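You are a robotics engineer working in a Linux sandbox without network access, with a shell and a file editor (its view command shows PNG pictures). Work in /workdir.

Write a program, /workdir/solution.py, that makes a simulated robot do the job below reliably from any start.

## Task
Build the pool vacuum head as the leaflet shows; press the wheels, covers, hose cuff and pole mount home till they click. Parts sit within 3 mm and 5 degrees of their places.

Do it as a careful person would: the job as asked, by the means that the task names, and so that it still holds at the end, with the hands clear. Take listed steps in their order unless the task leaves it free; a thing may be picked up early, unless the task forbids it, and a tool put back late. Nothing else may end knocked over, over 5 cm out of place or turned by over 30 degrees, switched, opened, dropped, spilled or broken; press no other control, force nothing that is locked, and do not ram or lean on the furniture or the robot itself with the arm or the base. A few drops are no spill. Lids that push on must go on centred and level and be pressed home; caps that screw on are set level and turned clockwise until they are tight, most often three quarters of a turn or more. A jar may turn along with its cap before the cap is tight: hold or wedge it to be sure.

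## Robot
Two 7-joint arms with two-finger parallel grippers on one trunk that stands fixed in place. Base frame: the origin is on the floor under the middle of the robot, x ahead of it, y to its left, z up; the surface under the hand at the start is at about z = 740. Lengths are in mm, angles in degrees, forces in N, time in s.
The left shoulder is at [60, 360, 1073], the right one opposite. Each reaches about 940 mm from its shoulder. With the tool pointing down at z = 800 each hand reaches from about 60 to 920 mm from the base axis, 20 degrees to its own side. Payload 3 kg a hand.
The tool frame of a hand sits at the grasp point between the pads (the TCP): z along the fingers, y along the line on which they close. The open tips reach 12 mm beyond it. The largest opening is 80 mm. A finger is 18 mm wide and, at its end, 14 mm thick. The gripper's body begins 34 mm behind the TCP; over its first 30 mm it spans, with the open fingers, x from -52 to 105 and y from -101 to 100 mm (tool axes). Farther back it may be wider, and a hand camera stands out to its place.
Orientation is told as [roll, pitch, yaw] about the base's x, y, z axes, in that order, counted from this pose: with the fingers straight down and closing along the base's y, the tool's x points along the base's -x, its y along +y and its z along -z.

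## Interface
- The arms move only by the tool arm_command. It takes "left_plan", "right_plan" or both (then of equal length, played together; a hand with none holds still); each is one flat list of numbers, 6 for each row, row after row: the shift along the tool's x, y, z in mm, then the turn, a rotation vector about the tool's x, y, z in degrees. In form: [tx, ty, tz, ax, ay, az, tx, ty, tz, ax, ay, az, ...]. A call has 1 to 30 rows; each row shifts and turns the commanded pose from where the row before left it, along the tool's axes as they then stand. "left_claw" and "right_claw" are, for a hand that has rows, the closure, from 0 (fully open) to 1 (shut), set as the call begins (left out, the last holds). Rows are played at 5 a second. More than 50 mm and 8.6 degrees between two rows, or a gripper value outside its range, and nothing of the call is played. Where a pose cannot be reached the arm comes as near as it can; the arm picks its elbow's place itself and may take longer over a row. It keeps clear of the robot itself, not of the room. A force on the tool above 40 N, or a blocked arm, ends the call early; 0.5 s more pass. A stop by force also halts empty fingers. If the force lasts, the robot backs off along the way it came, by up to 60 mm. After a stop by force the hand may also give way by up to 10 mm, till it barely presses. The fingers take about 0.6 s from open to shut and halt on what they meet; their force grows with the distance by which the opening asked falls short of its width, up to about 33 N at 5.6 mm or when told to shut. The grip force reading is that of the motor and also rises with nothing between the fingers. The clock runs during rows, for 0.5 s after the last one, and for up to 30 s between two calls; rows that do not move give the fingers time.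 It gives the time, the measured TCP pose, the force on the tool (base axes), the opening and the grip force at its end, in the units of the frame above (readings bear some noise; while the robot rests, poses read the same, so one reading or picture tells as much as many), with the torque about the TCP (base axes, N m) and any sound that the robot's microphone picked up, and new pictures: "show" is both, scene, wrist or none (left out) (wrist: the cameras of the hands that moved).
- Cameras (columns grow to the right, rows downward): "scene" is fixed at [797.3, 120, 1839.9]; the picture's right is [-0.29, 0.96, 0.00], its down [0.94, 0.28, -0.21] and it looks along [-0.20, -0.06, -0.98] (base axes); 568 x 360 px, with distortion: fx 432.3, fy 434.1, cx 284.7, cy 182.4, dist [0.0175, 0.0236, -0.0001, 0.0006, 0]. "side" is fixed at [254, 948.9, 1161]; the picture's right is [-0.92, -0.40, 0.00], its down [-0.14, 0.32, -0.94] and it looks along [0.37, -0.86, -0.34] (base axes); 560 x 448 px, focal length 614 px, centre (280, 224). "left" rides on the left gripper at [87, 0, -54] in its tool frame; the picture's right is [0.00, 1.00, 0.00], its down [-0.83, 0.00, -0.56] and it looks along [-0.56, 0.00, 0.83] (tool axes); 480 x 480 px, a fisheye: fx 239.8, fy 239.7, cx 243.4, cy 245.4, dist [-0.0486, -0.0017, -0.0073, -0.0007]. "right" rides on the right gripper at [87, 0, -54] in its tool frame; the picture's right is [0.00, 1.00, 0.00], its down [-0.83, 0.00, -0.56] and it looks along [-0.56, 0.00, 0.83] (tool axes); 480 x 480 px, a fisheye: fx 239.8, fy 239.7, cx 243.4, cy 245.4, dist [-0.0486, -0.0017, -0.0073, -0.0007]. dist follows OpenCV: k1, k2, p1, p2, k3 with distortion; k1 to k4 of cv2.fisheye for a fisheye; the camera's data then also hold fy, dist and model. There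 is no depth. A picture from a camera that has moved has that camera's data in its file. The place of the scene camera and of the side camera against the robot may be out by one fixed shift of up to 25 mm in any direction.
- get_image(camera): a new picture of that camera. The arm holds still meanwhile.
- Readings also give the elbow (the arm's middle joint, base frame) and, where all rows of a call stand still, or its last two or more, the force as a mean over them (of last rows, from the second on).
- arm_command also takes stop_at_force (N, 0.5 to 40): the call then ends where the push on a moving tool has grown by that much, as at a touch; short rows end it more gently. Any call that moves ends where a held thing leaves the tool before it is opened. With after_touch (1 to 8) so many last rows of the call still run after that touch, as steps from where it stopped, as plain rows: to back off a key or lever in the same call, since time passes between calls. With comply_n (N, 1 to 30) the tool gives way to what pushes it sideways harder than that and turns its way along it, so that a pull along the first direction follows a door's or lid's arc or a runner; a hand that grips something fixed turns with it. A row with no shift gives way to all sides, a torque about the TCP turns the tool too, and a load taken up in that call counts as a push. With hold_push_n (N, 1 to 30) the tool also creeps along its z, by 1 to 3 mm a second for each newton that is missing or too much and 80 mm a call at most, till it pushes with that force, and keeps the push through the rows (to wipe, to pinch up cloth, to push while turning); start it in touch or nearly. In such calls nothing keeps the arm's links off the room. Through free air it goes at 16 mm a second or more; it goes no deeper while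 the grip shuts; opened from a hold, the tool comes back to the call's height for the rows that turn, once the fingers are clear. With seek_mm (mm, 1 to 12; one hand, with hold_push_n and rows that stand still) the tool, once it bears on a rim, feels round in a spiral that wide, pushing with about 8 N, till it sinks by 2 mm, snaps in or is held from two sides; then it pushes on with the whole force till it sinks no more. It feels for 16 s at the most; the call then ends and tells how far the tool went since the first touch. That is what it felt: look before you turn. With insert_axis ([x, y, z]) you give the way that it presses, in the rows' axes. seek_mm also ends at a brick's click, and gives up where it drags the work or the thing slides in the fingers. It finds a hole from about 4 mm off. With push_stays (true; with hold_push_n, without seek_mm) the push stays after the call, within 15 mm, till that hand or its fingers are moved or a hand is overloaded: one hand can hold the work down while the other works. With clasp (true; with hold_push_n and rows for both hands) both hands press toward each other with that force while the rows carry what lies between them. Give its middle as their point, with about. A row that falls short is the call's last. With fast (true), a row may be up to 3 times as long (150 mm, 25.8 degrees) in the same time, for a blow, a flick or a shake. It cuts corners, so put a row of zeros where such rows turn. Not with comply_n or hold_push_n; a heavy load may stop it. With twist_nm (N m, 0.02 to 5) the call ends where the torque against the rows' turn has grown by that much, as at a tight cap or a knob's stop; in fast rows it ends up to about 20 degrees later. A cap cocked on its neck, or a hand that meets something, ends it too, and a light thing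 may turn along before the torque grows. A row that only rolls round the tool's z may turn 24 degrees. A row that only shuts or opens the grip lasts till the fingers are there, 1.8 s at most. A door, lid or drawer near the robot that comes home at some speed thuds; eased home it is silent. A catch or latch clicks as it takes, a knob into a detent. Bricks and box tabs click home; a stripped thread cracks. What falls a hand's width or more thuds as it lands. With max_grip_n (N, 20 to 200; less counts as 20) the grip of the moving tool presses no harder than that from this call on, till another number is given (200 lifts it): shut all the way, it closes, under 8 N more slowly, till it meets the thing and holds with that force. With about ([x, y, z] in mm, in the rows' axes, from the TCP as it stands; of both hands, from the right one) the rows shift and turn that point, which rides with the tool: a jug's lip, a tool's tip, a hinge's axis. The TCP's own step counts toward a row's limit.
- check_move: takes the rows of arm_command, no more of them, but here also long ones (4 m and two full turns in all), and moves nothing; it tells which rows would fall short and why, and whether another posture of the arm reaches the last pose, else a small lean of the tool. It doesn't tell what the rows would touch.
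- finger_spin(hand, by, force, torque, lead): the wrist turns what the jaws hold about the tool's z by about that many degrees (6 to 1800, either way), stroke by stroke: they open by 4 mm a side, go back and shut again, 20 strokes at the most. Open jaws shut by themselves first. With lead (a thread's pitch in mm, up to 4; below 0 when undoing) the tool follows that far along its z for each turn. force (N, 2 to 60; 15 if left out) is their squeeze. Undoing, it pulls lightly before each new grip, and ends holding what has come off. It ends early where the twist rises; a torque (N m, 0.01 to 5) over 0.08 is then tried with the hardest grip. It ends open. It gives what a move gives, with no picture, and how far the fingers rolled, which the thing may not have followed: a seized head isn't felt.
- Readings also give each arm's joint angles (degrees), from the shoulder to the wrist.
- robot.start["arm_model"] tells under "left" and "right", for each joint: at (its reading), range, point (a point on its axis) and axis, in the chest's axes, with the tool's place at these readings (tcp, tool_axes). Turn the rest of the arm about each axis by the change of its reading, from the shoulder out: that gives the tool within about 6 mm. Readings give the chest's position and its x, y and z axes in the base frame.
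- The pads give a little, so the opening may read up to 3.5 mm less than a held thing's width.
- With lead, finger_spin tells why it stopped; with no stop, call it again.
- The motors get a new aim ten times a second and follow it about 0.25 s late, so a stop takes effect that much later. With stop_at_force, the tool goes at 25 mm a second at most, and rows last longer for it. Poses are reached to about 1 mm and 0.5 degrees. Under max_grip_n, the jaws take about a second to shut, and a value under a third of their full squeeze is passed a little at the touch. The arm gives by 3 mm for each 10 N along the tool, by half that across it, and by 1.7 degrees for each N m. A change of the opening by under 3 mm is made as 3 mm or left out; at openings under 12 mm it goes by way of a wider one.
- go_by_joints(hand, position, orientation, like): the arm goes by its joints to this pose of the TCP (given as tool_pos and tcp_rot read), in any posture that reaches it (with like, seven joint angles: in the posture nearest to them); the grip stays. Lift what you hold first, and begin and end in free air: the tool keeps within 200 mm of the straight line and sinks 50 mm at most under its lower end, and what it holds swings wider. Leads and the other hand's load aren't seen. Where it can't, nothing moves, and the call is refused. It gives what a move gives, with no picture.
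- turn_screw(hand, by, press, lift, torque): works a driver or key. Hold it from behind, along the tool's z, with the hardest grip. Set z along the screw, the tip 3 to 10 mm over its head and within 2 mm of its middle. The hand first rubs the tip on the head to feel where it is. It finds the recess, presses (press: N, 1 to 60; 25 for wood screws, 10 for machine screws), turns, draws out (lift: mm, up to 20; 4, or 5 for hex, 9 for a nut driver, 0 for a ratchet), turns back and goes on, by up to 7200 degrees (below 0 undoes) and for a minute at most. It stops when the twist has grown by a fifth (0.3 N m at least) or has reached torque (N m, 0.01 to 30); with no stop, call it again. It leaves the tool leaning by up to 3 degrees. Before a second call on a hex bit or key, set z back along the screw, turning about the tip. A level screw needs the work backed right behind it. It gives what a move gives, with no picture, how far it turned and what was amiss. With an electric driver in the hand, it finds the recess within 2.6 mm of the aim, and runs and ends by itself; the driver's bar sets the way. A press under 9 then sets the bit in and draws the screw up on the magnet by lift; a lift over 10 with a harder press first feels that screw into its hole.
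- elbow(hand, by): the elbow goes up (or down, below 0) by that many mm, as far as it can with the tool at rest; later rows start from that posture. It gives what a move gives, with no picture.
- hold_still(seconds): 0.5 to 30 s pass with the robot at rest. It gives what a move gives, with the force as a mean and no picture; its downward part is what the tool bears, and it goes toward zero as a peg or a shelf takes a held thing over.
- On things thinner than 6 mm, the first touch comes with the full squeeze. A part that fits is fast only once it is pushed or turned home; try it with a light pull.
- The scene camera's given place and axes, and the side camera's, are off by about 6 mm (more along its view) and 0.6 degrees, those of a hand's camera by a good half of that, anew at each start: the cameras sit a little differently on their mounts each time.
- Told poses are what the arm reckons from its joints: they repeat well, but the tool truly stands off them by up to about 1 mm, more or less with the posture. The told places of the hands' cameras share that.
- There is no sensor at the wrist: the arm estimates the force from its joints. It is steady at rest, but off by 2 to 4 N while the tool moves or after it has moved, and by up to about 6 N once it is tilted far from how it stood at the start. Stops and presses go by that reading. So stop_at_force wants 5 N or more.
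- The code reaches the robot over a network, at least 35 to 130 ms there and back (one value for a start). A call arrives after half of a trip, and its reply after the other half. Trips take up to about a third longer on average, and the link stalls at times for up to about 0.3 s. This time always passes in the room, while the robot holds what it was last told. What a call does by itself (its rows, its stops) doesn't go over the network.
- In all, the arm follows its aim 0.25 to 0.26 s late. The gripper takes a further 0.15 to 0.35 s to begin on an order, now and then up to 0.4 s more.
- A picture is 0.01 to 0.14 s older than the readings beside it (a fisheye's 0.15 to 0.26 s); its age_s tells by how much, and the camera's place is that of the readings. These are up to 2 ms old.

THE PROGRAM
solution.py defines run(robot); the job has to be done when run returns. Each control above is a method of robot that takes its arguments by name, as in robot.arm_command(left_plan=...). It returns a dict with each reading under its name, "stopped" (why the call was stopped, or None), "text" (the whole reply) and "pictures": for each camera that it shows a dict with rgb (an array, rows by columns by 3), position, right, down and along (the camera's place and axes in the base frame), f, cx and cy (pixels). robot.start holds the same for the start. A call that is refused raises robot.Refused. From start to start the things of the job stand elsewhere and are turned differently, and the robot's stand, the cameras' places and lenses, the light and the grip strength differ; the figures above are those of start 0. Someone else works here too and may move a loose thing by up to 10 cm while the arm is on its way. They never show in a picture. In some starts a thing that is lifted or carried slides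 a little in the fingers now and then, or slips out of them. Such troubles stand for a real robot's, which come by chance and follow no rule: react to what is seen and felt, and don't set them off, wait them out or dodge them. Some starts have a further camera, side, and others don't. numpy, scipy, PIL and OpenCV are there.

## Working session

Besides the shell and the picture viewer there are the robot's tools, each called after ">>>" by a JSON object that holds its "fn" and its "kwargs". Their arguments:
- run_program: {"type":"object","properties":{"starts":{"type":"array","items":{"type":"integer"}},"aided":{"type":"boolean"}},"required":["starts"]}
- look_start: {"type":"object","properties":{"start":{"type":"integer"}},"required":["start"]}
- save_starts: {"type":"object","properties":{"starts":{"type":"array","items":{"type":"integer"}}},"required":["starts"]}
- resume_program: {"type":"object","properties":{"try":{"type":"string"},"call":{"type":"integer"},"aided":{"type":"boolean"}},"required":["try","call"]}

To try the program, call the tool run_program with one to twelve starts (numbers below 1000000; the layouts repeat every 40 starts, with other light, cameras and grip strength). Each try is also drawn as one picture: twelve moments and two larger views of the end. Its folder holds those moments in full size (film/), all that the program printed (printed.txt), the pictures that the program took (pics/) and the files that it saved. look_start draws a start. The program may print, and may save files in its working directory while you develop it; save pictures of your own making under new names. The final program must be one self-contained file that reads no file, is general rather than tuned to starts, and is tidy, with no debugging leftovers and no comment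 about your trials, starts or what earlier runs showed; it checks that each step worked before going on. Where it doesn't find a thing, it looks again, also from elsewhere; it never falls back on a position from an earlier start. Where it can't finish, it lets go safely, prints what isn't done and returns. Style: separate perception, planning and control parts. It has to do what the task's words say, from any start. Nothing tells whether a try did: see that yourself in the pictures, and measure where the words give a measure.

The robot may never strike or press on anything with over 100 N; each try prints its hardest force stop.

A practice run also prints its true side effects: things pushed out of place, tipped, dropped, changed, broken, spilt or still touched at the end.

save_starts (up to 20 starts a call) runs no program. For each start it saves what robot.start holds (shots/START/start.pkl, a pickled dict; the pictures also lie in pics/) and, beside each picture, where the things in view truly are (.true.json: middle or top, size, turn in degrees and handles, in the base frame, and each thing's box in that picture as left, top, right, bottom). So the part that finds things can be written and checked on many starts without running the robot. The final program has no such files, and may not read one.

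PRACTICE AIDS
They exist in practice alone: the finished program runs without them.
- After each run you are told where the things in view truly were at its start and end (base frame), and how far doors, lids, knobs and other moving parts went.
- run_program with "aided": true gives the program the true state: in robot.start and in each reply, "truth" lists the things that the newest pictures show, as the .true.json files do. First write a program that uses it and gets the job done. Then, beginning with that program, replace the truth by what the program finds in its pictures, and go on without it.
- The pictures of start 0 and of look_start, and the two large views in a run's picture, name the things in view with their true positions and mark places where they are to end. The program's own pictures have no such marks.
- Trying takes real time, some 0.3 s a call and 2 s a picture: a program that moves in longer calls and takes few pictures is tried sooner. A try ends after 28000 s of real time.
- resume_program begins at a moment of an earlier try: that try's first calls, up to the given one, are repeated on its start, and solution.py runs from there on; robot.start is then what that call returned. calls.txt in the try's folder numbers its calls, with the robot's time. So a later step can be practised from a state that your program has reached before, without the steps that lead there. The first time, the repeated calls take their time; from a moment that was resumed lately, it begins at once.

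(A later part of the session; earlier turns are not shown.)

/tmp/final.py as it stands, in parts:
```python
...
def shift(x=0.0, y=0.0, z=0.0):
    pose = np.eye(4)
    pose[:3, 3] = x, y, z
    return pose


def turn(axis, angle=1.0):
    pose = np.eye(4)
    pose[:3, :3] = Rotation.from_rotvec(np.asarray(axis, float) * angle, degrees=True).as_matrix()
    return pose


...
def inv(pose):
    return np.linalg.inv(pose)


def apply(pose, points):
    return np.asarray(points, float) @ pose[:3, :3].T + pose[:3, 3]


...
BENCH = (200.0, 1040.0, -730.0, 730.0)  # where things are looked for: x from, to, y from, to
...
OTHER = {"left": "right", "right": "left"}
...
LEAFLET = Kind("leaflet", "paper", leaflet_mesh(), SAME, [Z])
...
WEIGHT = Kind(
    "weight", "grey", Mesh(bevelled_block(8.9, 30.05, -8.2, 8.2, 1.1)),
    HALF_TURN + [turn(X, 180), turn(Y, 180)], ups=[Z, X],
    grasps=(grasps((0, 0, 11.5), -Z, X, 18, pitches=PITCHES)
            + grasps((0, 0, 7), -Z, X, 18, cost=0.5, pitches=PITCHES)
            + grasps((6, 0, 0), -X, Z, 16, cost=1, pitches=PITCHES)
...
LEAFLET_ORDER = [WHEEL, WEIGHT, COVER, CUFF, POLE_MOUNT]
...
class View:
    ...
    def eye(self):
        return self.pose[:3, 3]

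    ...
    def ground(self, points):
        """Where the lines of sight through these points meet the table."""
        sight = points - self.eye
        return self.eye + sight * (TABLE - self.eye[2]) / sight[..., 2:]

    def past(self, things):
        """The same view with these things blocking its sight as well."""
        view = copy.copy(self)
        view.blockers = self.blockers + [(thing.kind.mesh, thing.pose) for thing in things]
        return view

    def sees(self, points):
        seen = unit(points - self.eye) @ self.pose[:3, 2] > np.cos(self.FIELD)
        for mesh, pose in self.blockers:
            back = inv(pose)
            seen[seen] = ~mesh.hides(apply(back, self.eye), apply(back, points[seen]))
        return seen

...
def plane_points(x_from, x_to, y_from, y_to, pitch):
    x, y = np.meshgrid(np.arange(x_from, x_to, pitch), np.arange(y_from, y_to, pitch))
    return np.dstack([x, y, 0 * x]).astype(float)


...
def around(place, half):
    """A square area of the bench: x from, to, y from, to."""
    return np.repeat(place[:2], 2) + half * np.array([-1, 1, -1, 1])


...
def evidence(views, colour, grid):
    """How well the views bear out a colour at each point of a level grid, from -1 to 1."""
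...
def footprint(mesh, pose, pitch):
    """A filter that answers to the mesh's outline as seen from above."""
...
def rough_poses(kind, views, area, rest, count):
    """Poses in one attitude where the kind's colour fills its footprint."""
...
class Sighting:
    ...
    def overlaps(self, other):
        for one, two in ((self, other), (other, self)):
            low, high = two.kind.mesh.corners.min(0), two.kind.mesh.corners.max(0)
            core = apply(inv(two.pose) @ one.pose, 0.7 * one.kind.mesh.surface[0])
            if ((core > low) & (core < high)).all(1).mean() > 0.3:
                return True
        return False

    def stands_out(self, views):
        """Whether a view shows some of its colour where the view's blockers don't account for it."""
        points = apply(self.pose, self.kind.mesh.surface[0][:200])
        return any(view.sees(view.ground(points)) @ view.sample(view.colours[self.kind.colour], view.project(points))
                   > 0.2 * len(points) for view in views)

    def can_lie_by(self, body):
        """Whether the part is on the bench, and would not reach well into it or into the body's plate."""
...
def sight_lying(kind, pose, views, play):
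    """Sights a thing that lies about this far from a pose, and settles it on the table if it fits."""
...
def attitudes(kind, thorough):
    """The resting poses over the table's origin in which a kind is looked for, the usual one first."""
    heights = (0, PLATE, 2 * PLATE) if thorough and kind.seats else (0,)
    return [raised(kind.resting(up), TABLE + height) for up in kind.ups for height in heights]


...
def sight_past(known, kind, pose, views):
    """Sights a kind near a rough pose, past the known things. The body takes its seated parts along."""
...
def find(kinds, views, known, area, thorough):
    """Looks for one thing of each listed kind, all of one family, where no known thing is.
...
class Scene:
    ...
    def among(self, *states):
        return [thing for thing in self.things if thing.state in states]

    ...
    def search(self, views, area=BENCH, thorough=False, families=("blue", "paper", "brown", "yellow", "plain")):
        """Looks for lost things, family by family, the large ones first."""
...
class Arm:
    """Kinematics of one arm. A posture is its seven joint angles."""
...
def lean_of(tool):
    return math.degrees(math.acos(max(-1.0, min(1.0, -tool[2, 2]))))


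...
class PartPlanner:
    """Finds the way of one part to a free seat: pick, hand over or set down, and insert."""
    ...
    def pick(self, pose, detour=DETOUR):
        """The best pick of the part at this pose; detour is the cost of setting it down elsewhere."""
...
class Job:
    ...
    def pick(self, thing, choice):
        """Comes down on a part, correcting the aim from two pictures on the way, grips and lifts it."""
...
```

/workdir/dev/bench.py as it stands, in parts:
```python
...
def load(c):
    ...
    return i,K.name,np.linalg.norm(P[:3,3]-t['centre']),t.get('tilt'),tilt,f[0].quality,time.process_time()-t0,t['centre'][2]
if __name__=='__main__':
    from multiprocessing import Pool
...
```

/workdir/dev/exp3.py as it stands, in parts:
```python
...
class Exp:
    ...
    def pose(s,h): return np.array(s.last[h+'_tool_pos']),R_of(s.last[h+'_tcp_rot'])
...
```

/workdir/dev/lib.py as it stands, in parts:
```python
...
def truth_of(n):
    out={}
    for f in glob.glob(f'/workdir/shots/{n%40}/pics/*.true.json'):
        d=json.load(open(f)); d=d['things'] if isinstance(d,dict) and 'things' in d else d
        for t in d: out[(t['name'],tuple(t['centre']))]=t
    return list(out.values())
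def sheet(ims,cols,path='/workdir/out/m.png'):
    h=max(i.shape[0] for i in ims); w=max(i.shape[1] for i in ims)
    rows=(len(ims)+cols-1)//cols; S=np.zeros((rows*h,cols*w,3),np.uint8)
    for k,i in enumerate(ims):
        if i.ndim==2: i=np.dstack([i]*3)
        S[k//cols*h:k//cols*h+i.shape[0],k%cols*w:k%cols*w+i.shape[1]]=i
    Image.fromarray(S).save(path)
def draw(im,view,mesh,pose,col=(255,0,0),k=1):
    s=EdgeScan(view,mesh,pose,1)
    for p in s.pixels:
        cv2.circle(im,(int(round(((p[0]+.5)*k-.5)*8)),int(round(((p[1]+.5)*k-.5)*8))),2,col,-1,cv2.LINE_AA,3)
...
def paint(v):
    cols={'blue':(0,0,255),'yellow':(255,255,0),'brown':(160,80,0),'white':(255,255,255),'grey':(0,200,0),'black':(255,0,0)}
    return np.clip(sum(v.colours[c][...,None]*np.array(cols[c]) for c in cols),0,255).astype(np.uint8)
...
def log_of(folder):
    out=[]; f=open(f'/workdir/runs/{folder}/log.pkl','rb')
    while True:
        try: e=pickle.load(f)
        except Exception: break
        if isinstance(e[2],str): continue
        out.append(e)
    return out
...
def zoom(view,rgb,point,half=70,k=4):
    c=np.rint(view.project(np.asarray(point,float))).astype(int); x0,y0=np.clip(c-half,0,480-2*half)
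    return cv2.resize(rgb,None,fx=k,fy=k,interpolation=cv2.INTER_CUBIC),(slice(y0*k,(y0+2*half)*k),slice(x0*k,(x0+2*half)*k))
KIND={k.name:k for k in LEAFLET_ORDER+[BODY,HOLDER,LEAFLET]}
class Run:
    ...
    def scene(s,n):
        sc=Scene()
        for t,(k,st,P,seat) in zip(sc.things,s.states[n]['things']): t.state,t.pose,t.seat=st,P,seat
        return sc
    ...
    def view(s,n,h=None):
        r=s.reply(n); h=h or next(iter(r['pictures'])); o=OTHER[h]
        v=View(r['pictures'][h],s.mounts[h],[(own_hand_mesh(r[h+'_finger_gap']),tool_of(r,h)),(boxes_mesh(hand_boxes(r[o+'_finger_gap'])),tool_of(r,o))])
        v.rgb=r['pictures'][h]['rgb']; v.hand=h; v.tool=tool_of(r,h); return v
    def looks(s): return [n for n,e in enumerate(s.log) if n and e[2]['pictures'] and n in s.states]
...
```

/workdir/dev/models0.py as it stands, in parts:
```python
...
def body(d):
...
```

```bash
cd /workdir/dev; sed -n 106,128p ../runs/027_start160/trace.txt | cut -c1-220; cat > t.py <<'E'
from lib import *
R=Run('027_start160')
L=[n for n in R.looks() if 228<=n<=263]; print(L)
sc=R.scene(235)
print([(t.kind.name,t.state,None if t.pose is None else t.pose[:3,3].round()) for t in sc.things])
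ims=[]
P=np.array([839,126,748.])
for n in L:
    v=R.view(n)
    if v.sees(P[None])[0]:
        im,sl=zoom(v,v.rgb,P,70,3); pm,_=zoom(v,paint(v),P,70,3)
        draw(im,v,LEAFLET.mesh,sc.leaflet.pose,k=3)
        ims+= [im[sl],pm[sl]]; print(n,v.eye.round(), v.past([sc.leaflet]).sees(P[None]), v.past([sc.leaflet]).sees(v.ground(P[None])))
sheet(ims[:12],4)
E
python t.py
```

```text
 513.1 #216 LOOKFOR weight
 517.2 #218    follow body 1 True q0.70 722.0 124.1 739.6 d 0.0 0.3 -0.2 0.1deg 
 522.8 #220    follow body 1 True q0.70 721.5 123.6 740.2 d -0.5 -0.5 0.6 0.0deg 
 522.8 #220    find weight 1 thorough ['weight 781 184 766 up 1.0 0.0 0.0 q0.65']
 522.8 #220 PICK weight left cost 32.3
 532.1 #223    follow weight 1 True q0.75 780.8 184.0 765.4 d -0.2 0.2 -0.1 3.3deg 
 532.1 #223    follow weight 1 True q0.76 780.8 184.0 765.5 d -0.0 0.0 0.0 0.2deg 
 532.1 #223    follow body 1 True q0.80 721.2 123.3 740.0 d -0.2 -0.3 -0.2 0.0deg 
 535.6 #225    follow weight 1 True q0.52 779.9 182.6 767.8 d -0.9 -1.4 2.4 4.8deg 
 535.6 #225    follow weight 2 True q0.57 780.1 182.7 767.6 d 0.2 0.1 -0.3 0.8deg 
 535.6 #225    follow body 1 True q0.78 721.4 123.4 740.2 d 0.1 0.1 0.2 0.0deg 
 541.3 #228    closed left 780.5 182.5 776.7 ROUGH w 61 lean 2 gap 61.5 off -0.1 -0.2 -0.0 -0.0 -0.2 0.2
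 545.1 #229    text arm_command ['stopped in row 4 (left hand): the held thing left the tool; the commanded pose is now the measured one']
 545.1 #229    glide left STOP {'touch': 20} to goal 0.0 -0.6 0.4 part in body 66.4 -51.3 102.0
 545.1 #229 SETDOWN left
 551.3 #230 SETBACK the weight slipped out of the fingers
 551.3 #230 LOOKFOR weight
 559.6 #233    follow body 1 True q0.84 721.2 123.9 740.1 d -0.2 0.4 -0.1 0.1deg 
 565.0 #235    find weight 1 thorough []
 570.8 #237    find weight 1 thorough []
 612.4 #263    find weight 6  ['weight 567 -139 748 up -0.0 0.0 1.0 q0.82', 'weight 540 108 748 up -0.0 -0.0 1.0 q0.82', 'weight 791 -93 748 up -0.0 0.0 1.0 q0.80', 'pole mount 778 366 754 up 0.0 1.0 0.0 q0.59', 'hose cu
 612.4 #263    find weight 1 thorough []
 612.4 #263 SETBACK a weight is nowhere to be seen
[233, 235, 237, 240, 242, 244, 246, 248, 250, 253, 255, 257, 259, 261, 263]
[('body', 'loose', array([721., 124., 740.])), ('leaflet', 'loose', array([945., 157., 740.])), ('wheel holder', 'loose', array([664., 366., 740.])), ('wheel', 'seated', array([690., 250., 763.])), ('wheel', 'seated', array([753.,  -3., 763.])), ('wheel', 'seated', array([661.,   8., 763.])), ('wheel', 'seated', array([781., 240., 763.])), ('weight', 'loose', array([791., -93., 748.])), ('weight', 'loose', array([ 566., -140.,  747.])), ('weight', 'lost', array([481.,  -0., 750.])), ('weight', 'loose', array([540., 108., 748.])), ('cover', 'loose', array([ 692., -309.,  750.])), ('cover', 'loose', array([ 605., -246.,  750.])), ('hose cuff', 'loose', array([703., 533., 760.])), ('pole mount', 'loose', array([778., 365., 754.]))]
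233 [404.  25. 987.] [ True] [False]
237 [401. -16. 937.] [ True] [False]
242 [ 444.  121. 1104.] [ True] [False]
244 [ 644.  121. 1105.] [ True] [ True]
246 [ 644.  422. 1105.] [ True] [ True]
248 [ 445.  451. 1104.] [ True] [False]
250 [ 265.  451. 1104.] [ True] [False]
255 [ 449. -121. 1098.] [ True] [False]
257 [ 649. -121. 1098.] [ True] [ True]
259 [ 649. -422. 1098.] [ True] [ True]
261 [ 448. -451. 1098.] [ True] [False]
263 [ 269. -451. 1098.] [ True] [False]
```

View /workdir/out/m.png

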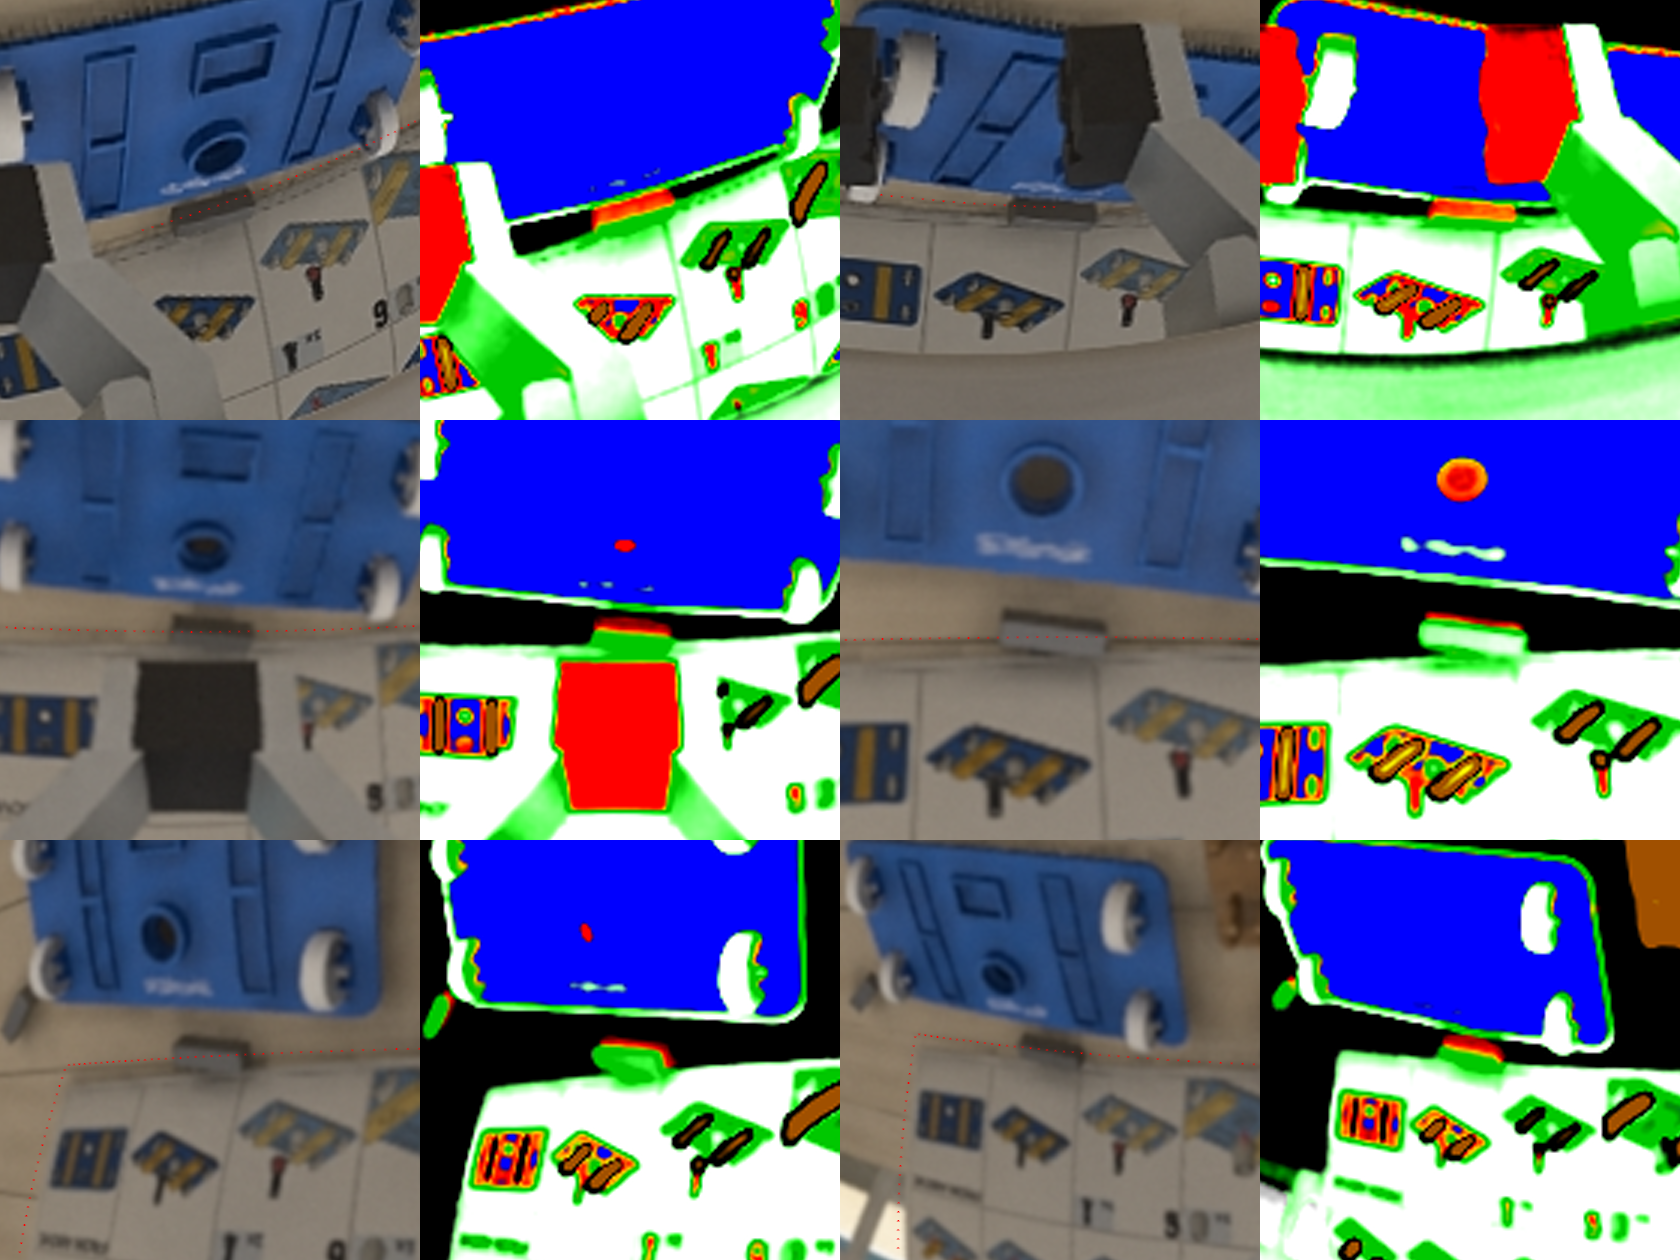

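```bash
cd /workdir/dev; cat > t.py <<'E'
from lib import *
import glob
for d in sorted(glob.glob('/workdir/runs/02[3-7]_start*')):
    f=d.split('/')[-1]
    if not os.path.exists(d+'/log.pkl'): continue
    if 'left the tool' not in open(d+'/trace.txt').read() and 'slipped' not in open(d+'/trace.txt').read(): continue
    log=log_of(f)
    for n,e in enumerate(log):
        if n and e[2]['stopped'] and 'left the tool' in e[2]['stopped']:
            h='left' if 'left_plan' in e[1] or e[1].get('hand')=='left' else 'right'
            print(f,n,e[0],[ (log[k][2][h+'_finger_gap']) for k in range(n-1,min(n+3,len(log)))], [l for l in e[2]['text'].split('\n') if l.startswith('heard')])
E
python t.py; python - <<'E'
import json,glob
for f in glob.glob('/workdir/shots/0/pics/*scene.true.json'):
    d=json.load(open(f)); d=d['things'] if isinstance(d,dict) and 'things' in d else d
    print([t for t in d if t['name']=='leaflet'])
E
```

```text
023_start121 220 go_by_joints [17.5, 0.0, 0.0, 0.0] []
023_start122 179 arm_command [17.7, 0.0, 0.0, 0.0] []
023_start124 86 go_by_joints [42.7, 5.1, 0.0, 0.0] []
023_start124 122 arm_command [12.8, 0.0, 0.0, 0.0] []
023_start124 237 arm_command [17.6, 0.0, 0.0, 0.0] []
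023_start124 253 arm_command [59.4, 49.5, 0.0, 0.0] []
023_start124 326 arm_command [17.6, 0.0, 0.0, 0.0] []
024_start132 49 go_by_joints [42.7, 32.9, 0.0, 0.0] []
024_start132 167 go_by_joints [43.0, 32.9, 0.0, 0.0] []
024_start135 152 go_by_joints [43.0, 0.0, 0.0, 0.0] []
026_start152 140 go_by_joints [13.1, 0.0, 0.0, 0.0] ['heard: thud']
026_start152 234 arm_command [13.1, 0.0, 0.0, 0.0] []
026_start158 253 go_by_joints [17.6, 0.0, 0.0, 0.0] []
027_start160 201 arm_command [17.5, 0.0, 0.0, 0.0] []
027_start160 229 arm_command [61.5, 51.8, 0.0, 0.0] []
027_start160 545 go_by_joints [59.8, 17.8, 0.0, 0.0] []
027_start162 288 go_by_joints [15.5, 0.0, 0.0, 0.0] ['heard: thud']
027_start162 303 arm_command [17.6, 0.0, 0.0, 0.0] []
027_start162 782 go_by_joints [26.6, 0.0, 0.0, 0.0] []
027_start164 225 arm_command [17.5, 0.0, 0.0, 0.0] []
027_start165 133 go_by_joints [55.4, 55.4, 55.4, 55.4] []
027_start165 492 arm_command [36.2, 0.0, 0.0, 0.0] []
[]
```

```bash
cd /workdir/dev; python - <<'E'
exec(open('/workdir/dev/lib.py').read())
for n in (0,1,2,3,4,5):
    tr=truth_of(n)
    print(n,[ {k:v for k,v in t.items() if k in('name','centre','size','yaw')} for t in tr if t['name'] in ('leaflet','vacuum head body')])
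E
ls ../runs/027_start160 ../runs/027_start160/film | head -40
```

```text
0 [{'name': 'vacuum head body', 'centre': [721.0, 123.0, 755.0], 'size': [300.0, 160.0, 30.0], 'yaw': 83.0}]
1 [{'name': 'vacuum head body', 'centre': [611.0, 71.0, 755.0], 'size': [300.0, 160.0, 30.0], 'yaw': -92.0}]
2 [{'name': 'vacuum head body', 'centre': [603.0, 119.0, 755.0], 'size': [300.0, 160.0, 30.0], 'yaw': -90.0}, {'name': 'leaflet', 'centre': [925.0, 17.0, 873.0], 'size': [420.0, 193.0, 265.0], 'yaw': -86.0}]
3 [{'name': 'vacuum head body', 'centre': [610.0, 0.0, 755.0], 'size': [300.0, 160.0, 30.0], 'yaw': -90.0}, {'name': 'leaflet', 'centre': [936.0, -22.0, 873.0], 'size': [420.0, 193.0, 265.0], 'yaw': -87.0}]
4 [{'name': 'vacuum head body', 'centre': [660.0, 100.0, 755.0], 'size': [300.0, 160.0, 30.0], 'yaw': -90.0}]
5 [{'name': 'vacuum head body', 'centre': [604.0, 12.0, 755.0], 'size': [300.0, 160.0, 30.0], 'yaw': -90.0}, {'name': 'leaflet', 'centre': [931.0, -106.0, 873.0], 'size': [420.0, 193.0, 265.0], 'yaw': -92.0}]
../runs/027_start160:
calls.txt
film
film.png
log.pkl
pics
printed.txt
solution.py
trace.txt

../runs/027_start160/film:
00_0s.png
01_52s.png
02_132s.png
03_214s.png
04_350s.png
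05_551s.png
06_797s.png
07_1056s.png
08_1324s.png
09_1640s.png
10_2033s.png
11_2440s.png
```

```bash
cd /workdir/dev; grep -n -E "find weight" ../runs/027_start160/trace.txt | tail -22 | cut -c1-260 | head -14; cat > t.py <<'E'
from lib import *
R=Run('027_start160')
sc=R.scene(235)
st=R.log[0][2]
arms={h:Arm(st['arm_model'][h],st['chest position']) for h in OTHER}
w=[t for t in sc.things if t.state=='lost'][0]
print(sc.leaflet.pose.round(2))
vs=[R.view(n) for n in (242,244,246,257,259)]
best=max((sight_lying(WEIGHT,shift(839,126,748.5)@turn(Z,a)@r,vs[1:4],3) for a in (0,5,10) for r in (np.eye(4),turn(Y,90))),key=lambda o:o.quality)
print(best.pose.round(2),best.quality)
w.pose=best.pose; w.state='loose'
t=time.time(); c=PartPlanner(arms,sc,w).pick(w.pose); print(c.cost,c.hand,c.grasp and (c.grasp.rough,c.grasp.width),c.tool is not None and lean_of(c.tool),time.time()-t)
known=[t for t in sc.among('loose','seated') if t is not w]
masked=[v.past([t for t in known if t.kind.family in('plain','paper')]) for v in vs]
print(best.stands_out(masked), best.can_lie_by(sc.body), best.overlaps(sc.leaflet))
print([p[:3,3].round() for p in rough_poses(WEIGHT,masked,around(np.array([839,126]),100),attitudes(WEIGHT,False)[0],3)])
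print(sight_past(known,WEIGHT,best.pose,vs).quality)
E
python t.py
```

```text
350:1908.3 #750    find weight 1 thorough []
351:1916.0 #752    find weight 1 thorough []
352:1958.5 #778    find weight 4  ['weight 400 -53 749 up -0.0 0.0 1.0 q0.75', 'pole mount 777 366 754 up 0.0 1.0 0.0 q0.59', 'hose cuff 702 533 761 up 1.0 -0.0 -0.1 q0.58']
353:1958.5 #778    find weight 1 thorough []
357:1997.5 #782    find weight 2 thorough ['weight 400 -52 749 up -0.0 0.0 1.0 q0.78', 'weight 400 -54 765 up 0.3 0.1 1.0 q0.35']
378:2066.5 #810    find weight 1  []
381:2080.4 #816    find weight 1 thorough []
382:2089.4 #818    find weight 1 thorough []
383:2134.3 #844    find weight 3  ['hose cuff 703 533 760 up 1.0 -0.0 -0.1 q0.63', 'pole mount 777 366 754 up 0.0 1.0 0.0 q0.61']
384:2134.3 #844    find weight 1 thorough []
388:2172.5 #848    find weight 1 thorough []
389:2181.5 #850    find weight 1 thorough []
390:2226.7 #876    find weight 3  ['hose cuff 702 533 761 up 1.0 -0.0 -0.1 q0.62', 'pole mount 777 366 754 up 0.0 1.0 0.0 q0.59']
391:2226.7 #876    find weight 1 thorough []
[[  0.     1.    -0.   944.53]
 [ -1.     0.     0.   156.8 ]
 [  0.     0.     1.   740.05]
 [  0.     0.     0.     1.  ]]
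[[-1.0000e-02  1.5000e-01  9.9000e-01  8.3878e+02]
 [-0.0000e+00  9.9000e-01 -1.5000e-01  1.2618e+02]
 [-1.0000e+00 -0.0000e+00 -1.0000e-02  7.4905e+02]
 [ 0.0000e+00  0.0000e+00  0.0000e+00  1.0000e+00]] 0.724651431086462
34.385613802363 left (True, np.float64(61.55231299645708)) 19.999999999999993 1.283738374710083
True True False
[]
0.7250741267252956
```

```bash
cd /workdir/dev; cat > t.py <<'E'
from lib import *
R=Run('027_start160')
sc=R.scene(235)
w=[t for t in sc.things if t.state=='lost'][0]
vs=[R.view(n) for n in (240,242,244,246,248,250,253,255,257,259,261,263)]
known=[t for t in sc.among('loose','seated') if t is not w]
masked=[v.past([t for t in known if t.kind.family in('plain','paper')]) for v in vs]
rest=attitudes(WEIGHT,False)[0]
grid=plane_points(*BENCH,3.0)+rest[2,3]*Z
seen=evidence(masked,'grey',grid)
ims=[]
for size,thr in ((None,0),(25,-0.2),(45,-0.2),(25,0.2)):
    s=seen.copy()
    if size:
        disc=cv2.getStructuringElement(cv2.MORPH_ELLIPSE,(size,size))
        s[cv2.morphologyEx(np.uint8(s>thr),cv2.MORPH_OPEN,disc)>0]=0
    sco=np.array([cv2.filter2D(s,-1,footprint(WEIGHT.mesh,turn(Z,y)@rest,3.0),borderType=cv2.BORDER_CONSTANT) for y in range(0,360,10)]).max(0)
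    pk=np.argwhere((sco==ndimage.maximum_filter(sco,11))&(sco>0.4))
    print(size,thr,[(tuple(grid[r,c,:2].astype(int).tolist()),round(float(sco[r,c]),2)) for r,c in sorted(pk,key=lambda p:-sco[tuple(p)])[:8]])
    ims.append(cv2.resize(np.uint8(127*(s+1)),None,fx=1.5,fy=1.5))
sheet(ims,4)
E
python t.py
```

```text
None 0 [((842, 128), 0.87), ((566, -139), 0.61), ((794, -94), 0.53), ((542, 107), 0.48)]
25 -0.2 [((566, -139), 0.61), ((794, -94), 0.53), ((542, 107), 0.48)]
45 -0.2 [((566, -139), 0.61), ((842, 128), 0.59), ((794, -94), 0.53), ((542, 107), 0.48)]
25 0.2 [((842, 128), 0.87), ((566, -139), 0.61), ((794, -94), 0.53), ((542, 107), 0.48)]
```

View /workdir/out/m.png

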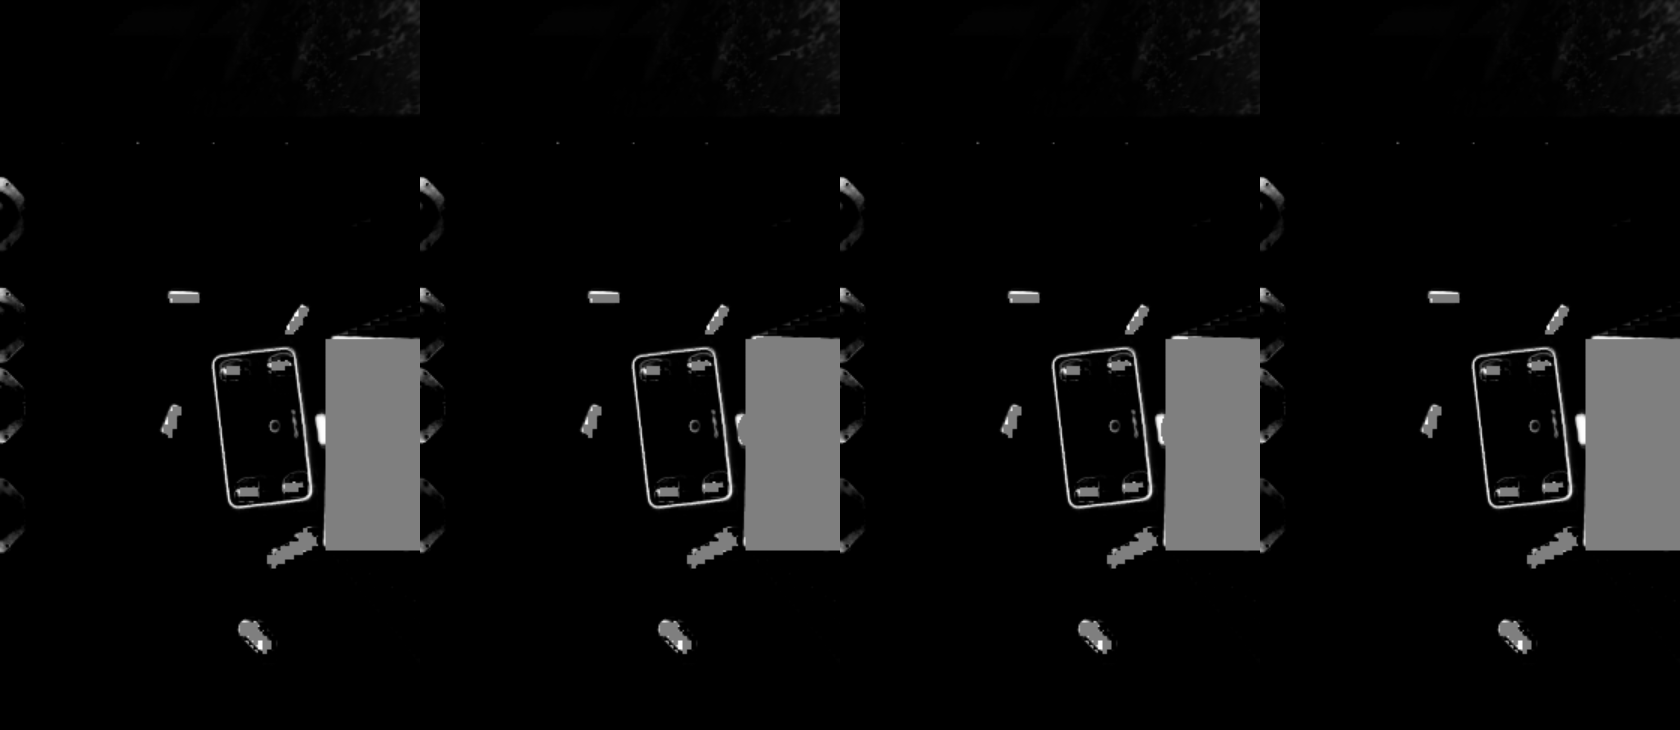

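```bash
cd /workdir/dev; cat > phantom.py <<'E'
from lib import *
import lib, re
from multiprocessing import Pool
def one(f):
    R=Run(f); L=R.looks(); out=[]
    tr=open(f'/workdir/runs/{f}/trace.txt').read()
    n0=int(re.search(r'#(\d+)\s+PICK',tr).group(1))
    sets=[(n0,[n for n in L if n<=n0][:12],BENCH)]
    rng=np.random.default_rng(0)
    picks=[int(m) for m in re.findall(r'#(\d+)\s+PICK',tr)]
    for n in (n0,picks[len(picks)//2],picks[-4]):
        sc=R.scene(n); ns=[k for k in L if k<=n][-2:]
        sets.append((n,ns,np.clip(around(sc.body.pose[:3,3],200),np.repeat(BENCH[::2],2),np.repeat(BENCH[1::2],2))))
    for n,ns,area in sets:
        sc=R.scene(n); vs=[R.view(k) for k in ns]
        for K in LEAFLET_ORDER:
            known=[t for t in sc.things if t.pose is not None]
            for t in known:
                if t.state=='lost': t.state='loose'
            for o in find([K],vs,known,area,True): out.append((f,n,len(ns),K.name,o.pose[:3,3].round().tolist(),round(o.quality,2)))
    return out
if __name__=='__main__':
    fs=[d.split('/')[-1] for d in sorted(glob.glob('/workdir/runs/02[56]_start*'))]
    t=time.time()
    with Pool(2) as p: res=sum(p.map(one,fs,1),[])
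    print(len(res),'phantoms',round(time.time()-t),'s')
    for r in res: print(r)
E
export OMP_NUM_THREADS=1 OPENBLAS_NUM_THREADS=1; timeout 570 python phantom.py | head -40
```

```text
(no output)
```

```bash
cd /workdir/dev; pkill -f phantom.py; cat > t.py <<'E'
exec(open('phantom.py').read().split("if __name__")[0])
t=time.time(); print(one('026_start150'), time.time()-t)
E
export OMP_NUM_THREADS=1 OPENBLAS_NUM_THREADS=1; timeout 500 python t.py
```

```text
[('026_start150', 39, 12, 'weight', [216.0, -136.0, 816.0], np.float64(0.35))] 101.14638638496399
```

```bash
cd /workdir/dev; export OMP_NUM_THREADS=1 OPENBLAS_NUM_THREADS=1; python phantom.py > /tmp/phantom_old.txt 2>&1; python bench.py > /tmp/bench_old.txt 2>&1; cat /tmp/phantom_old.txt | head -50; cat /tmp/bench_old.txt
```

```text
Still running in the background as job /tmp/bash_jobs.1000/30b5c67a0728 (pid 10854).
```

```bash
cat /tmp/phantom_old.txt | head -60; cat /tmp/bench_old.txt
```

```text
14 phantoms 1297 s
('025_start132', 39, 12, 'pole mount', [203.0, -346.0, 839.0], np.float64(0.39))
('025_start136', 39, 12, 'weight', [201.0, -129.0, 800.0], np.float64(0.45))
('025_start137', 39, 12, 'weight', [202.0, 377.0, 798.0], np.float64(0.59))
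('025_start142', 39, 12, 'weight', [208.0, -382.0, 812.0], np.float64(0.49))
('025_start143', 39, 12, 'weight', [203.0, -375.0, 800.0], np.float64(0.51))
('025_start146', 39, 2, 'weight', [802.0, 29.0, 755.0], np.float64(0.48))
('026_start148', 39, 12, 'weight', [230.0, -121.0, 797.0], np.float64(0.47))
('026_start150', 39, 12, 'weight', [216.0, -136.0, 816.0], np.float64(0.35))
('026_start151', 39, 12, 'weight', [215.0, -130.0, 789.0], np.float64(0.36))
('026_start152', 39, 12, 'pole mount', [201.0, -354.0, 825.0], np.float64(0.36))
('026_start154', 39, 12, 'pole mount', [201.0, -348.0, 830.0], np.float64(0.39))
('026_start156', 39, 12, 'weight', [204.0, 131.0, 806.0], np.float64(0.47))
('026_start157', 39, 12, 'pole mount', [204.0, -348.0, 847.0], np.float64(0.49))
('026_start158', 39, 12, 'pole mount', [201.0, -347.0, 833.0], np.float64(0.44))
wheel 19 ok 16 q ok [0.6  0.67 0.7 ] time 6
weight 24 ok 21 q ok [0.54 0.64 0.7 ] time 5
cover 12 ok 10 q ok [0.61 0.71 0.73] time 7
hose cuff 4 ok 4 q ok [0.54 0.61 0.7 ] time 8
pole mount 4 ok 4 q ok [0.52 0.54 0.65] time 10
   6 cover err 4 q0.74 tilt 77 true tilt 77 z 766.0
   12 weight err 4 q0.52 tilt 90 true tilt 89 z 769.0
   21 wheel none true tilt 70 z 755.0
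   29 wheel none true tilt 107 z 755.0
   31 wheel err 14 q0.33 tilt 58 true tilt 107 z 755.0
   32 weight err 4 q0.69 tilt 83 true tilt 20 z 764.0
   40 weight err 5 q0.54 tilt 108 true tilt 90 z 762.0
   41 cover err 9 q0.63 tilt 75 true tilt 33 z 770.0
```

```bash
cd /workdir/dev; cat > t.py <<'E'
from lib import *
from collections import defaultdict
res=defaultdict(list)
for d in sorted(glob.glob('/workdir/runs/02[3-7]_start*')):
    f=d.split('/')[-1]; log=log_of(f); seen=set()
    for e in log[1:]:
        if len(e)<4: continue
        th=e[3]['things']; B=th[0][2]
        for k,st,P,seat in th[3:]:
            if st=='loose' and P.tobytes() not in seen:
                seen.add(P.tobytes()); K=KIND[k]
                c=apply(inv(B)@P,K.mesh.corners); over=(np.abs(c[:,:2])<(155,85)).all(1).any()
                res[k,bool(over)].append((round(float(apply(P,K.mesh.corners)[:,2].min()-740),1),f,P[:3,3].round().tolist()))
for k,v in sorted(res.items()):
    h=np.array([x[0] for x in v]); print(k,len(v),np.percentile(h,[0,5,50,95,99,100]).round(1))
    if not k[1]: print('     ',sorted(v)[-4:])
E
python t.py
```

```text
('cover', False) 310 [-3.  -1.  -0.5  0.2  0.5  0.8]
      [(0.5, '025_start142', [493.0, -279.0, 751.0]), (0.7, '023_start128', [769.0, -210.0, 751.0]), (0.8, '023_start127', [562.0, -239.0, 751.0]), (0.8, '024_start135', [594.0, -281.0, 751.0])]
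('cover', True) 8 [ 2.   2.1 16.4 28.3 28.5 28.5]
('hose cuff', False) 162 [-1.4 -0.9 -0.1  0.4  0.5  0.6]
      [(0.5, '025_start137', [918.0, 364.0, 761.0]), (0.5, '026_start148', [912.0, 312.0, 761.0]), (0.6, '023_start129', [431.0, 390.0, 761.0]), (0.6, '023_start131', [731.0, -39.0, 761.0])]
('hose cuff', True) 4 [ 0.4  0.5  6.1 13.1 13.3 13.4]
('pole mount', False) 165 [-0.5 -0.1  0.4  0.8  0.9  0.9]
      [(0.9, '023_start128', [779.0, 141.0, 755.0]), (0.9, '023_start130', [513.0, 194.0, 755.0]), (0.9, '023_start131', [712.0, 430.0, 755.0]), (0.9, '027_start164', [822.0, 289.0, 755.0])]
('pole mount', True) 2 [14.5 14.5 14.6 14.6 14.6 14.6]
('weight', False) 657 [-5.2 -0.7 -0.2  0.6  1.2 14.9]
      [(11.6, '027_start160', [479.0, 4.0, 760.0]), (11.9, '027_start160', [480.0, 7.0, 760.0]), (13.3, '027_start160', [407.0, -57.0, 763.0]), (14.9, '027_start160', [482.0, 7.0, 765.0])]
('weight', True) 44 [-1.8 -0.  12.7 17.7 18.6 19.2]
('wheel', False) 555 [-0.4  0.1  0.7  1.4  6.4 11.7]
      [(7.1, '025_start140', [638.0, 375.0, 769.0]), (7.7, '027_start159', [627.0, 254.0, 769.0]), (11.3, '025_start143', [640.0, 345.0, 766.0]), (11.7, '025_start143', [640.0, 345.0, 766.0])]
('wheel', True) 6 [ 0.2  0.3  1.2 14.6 14.8 14.8]
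```

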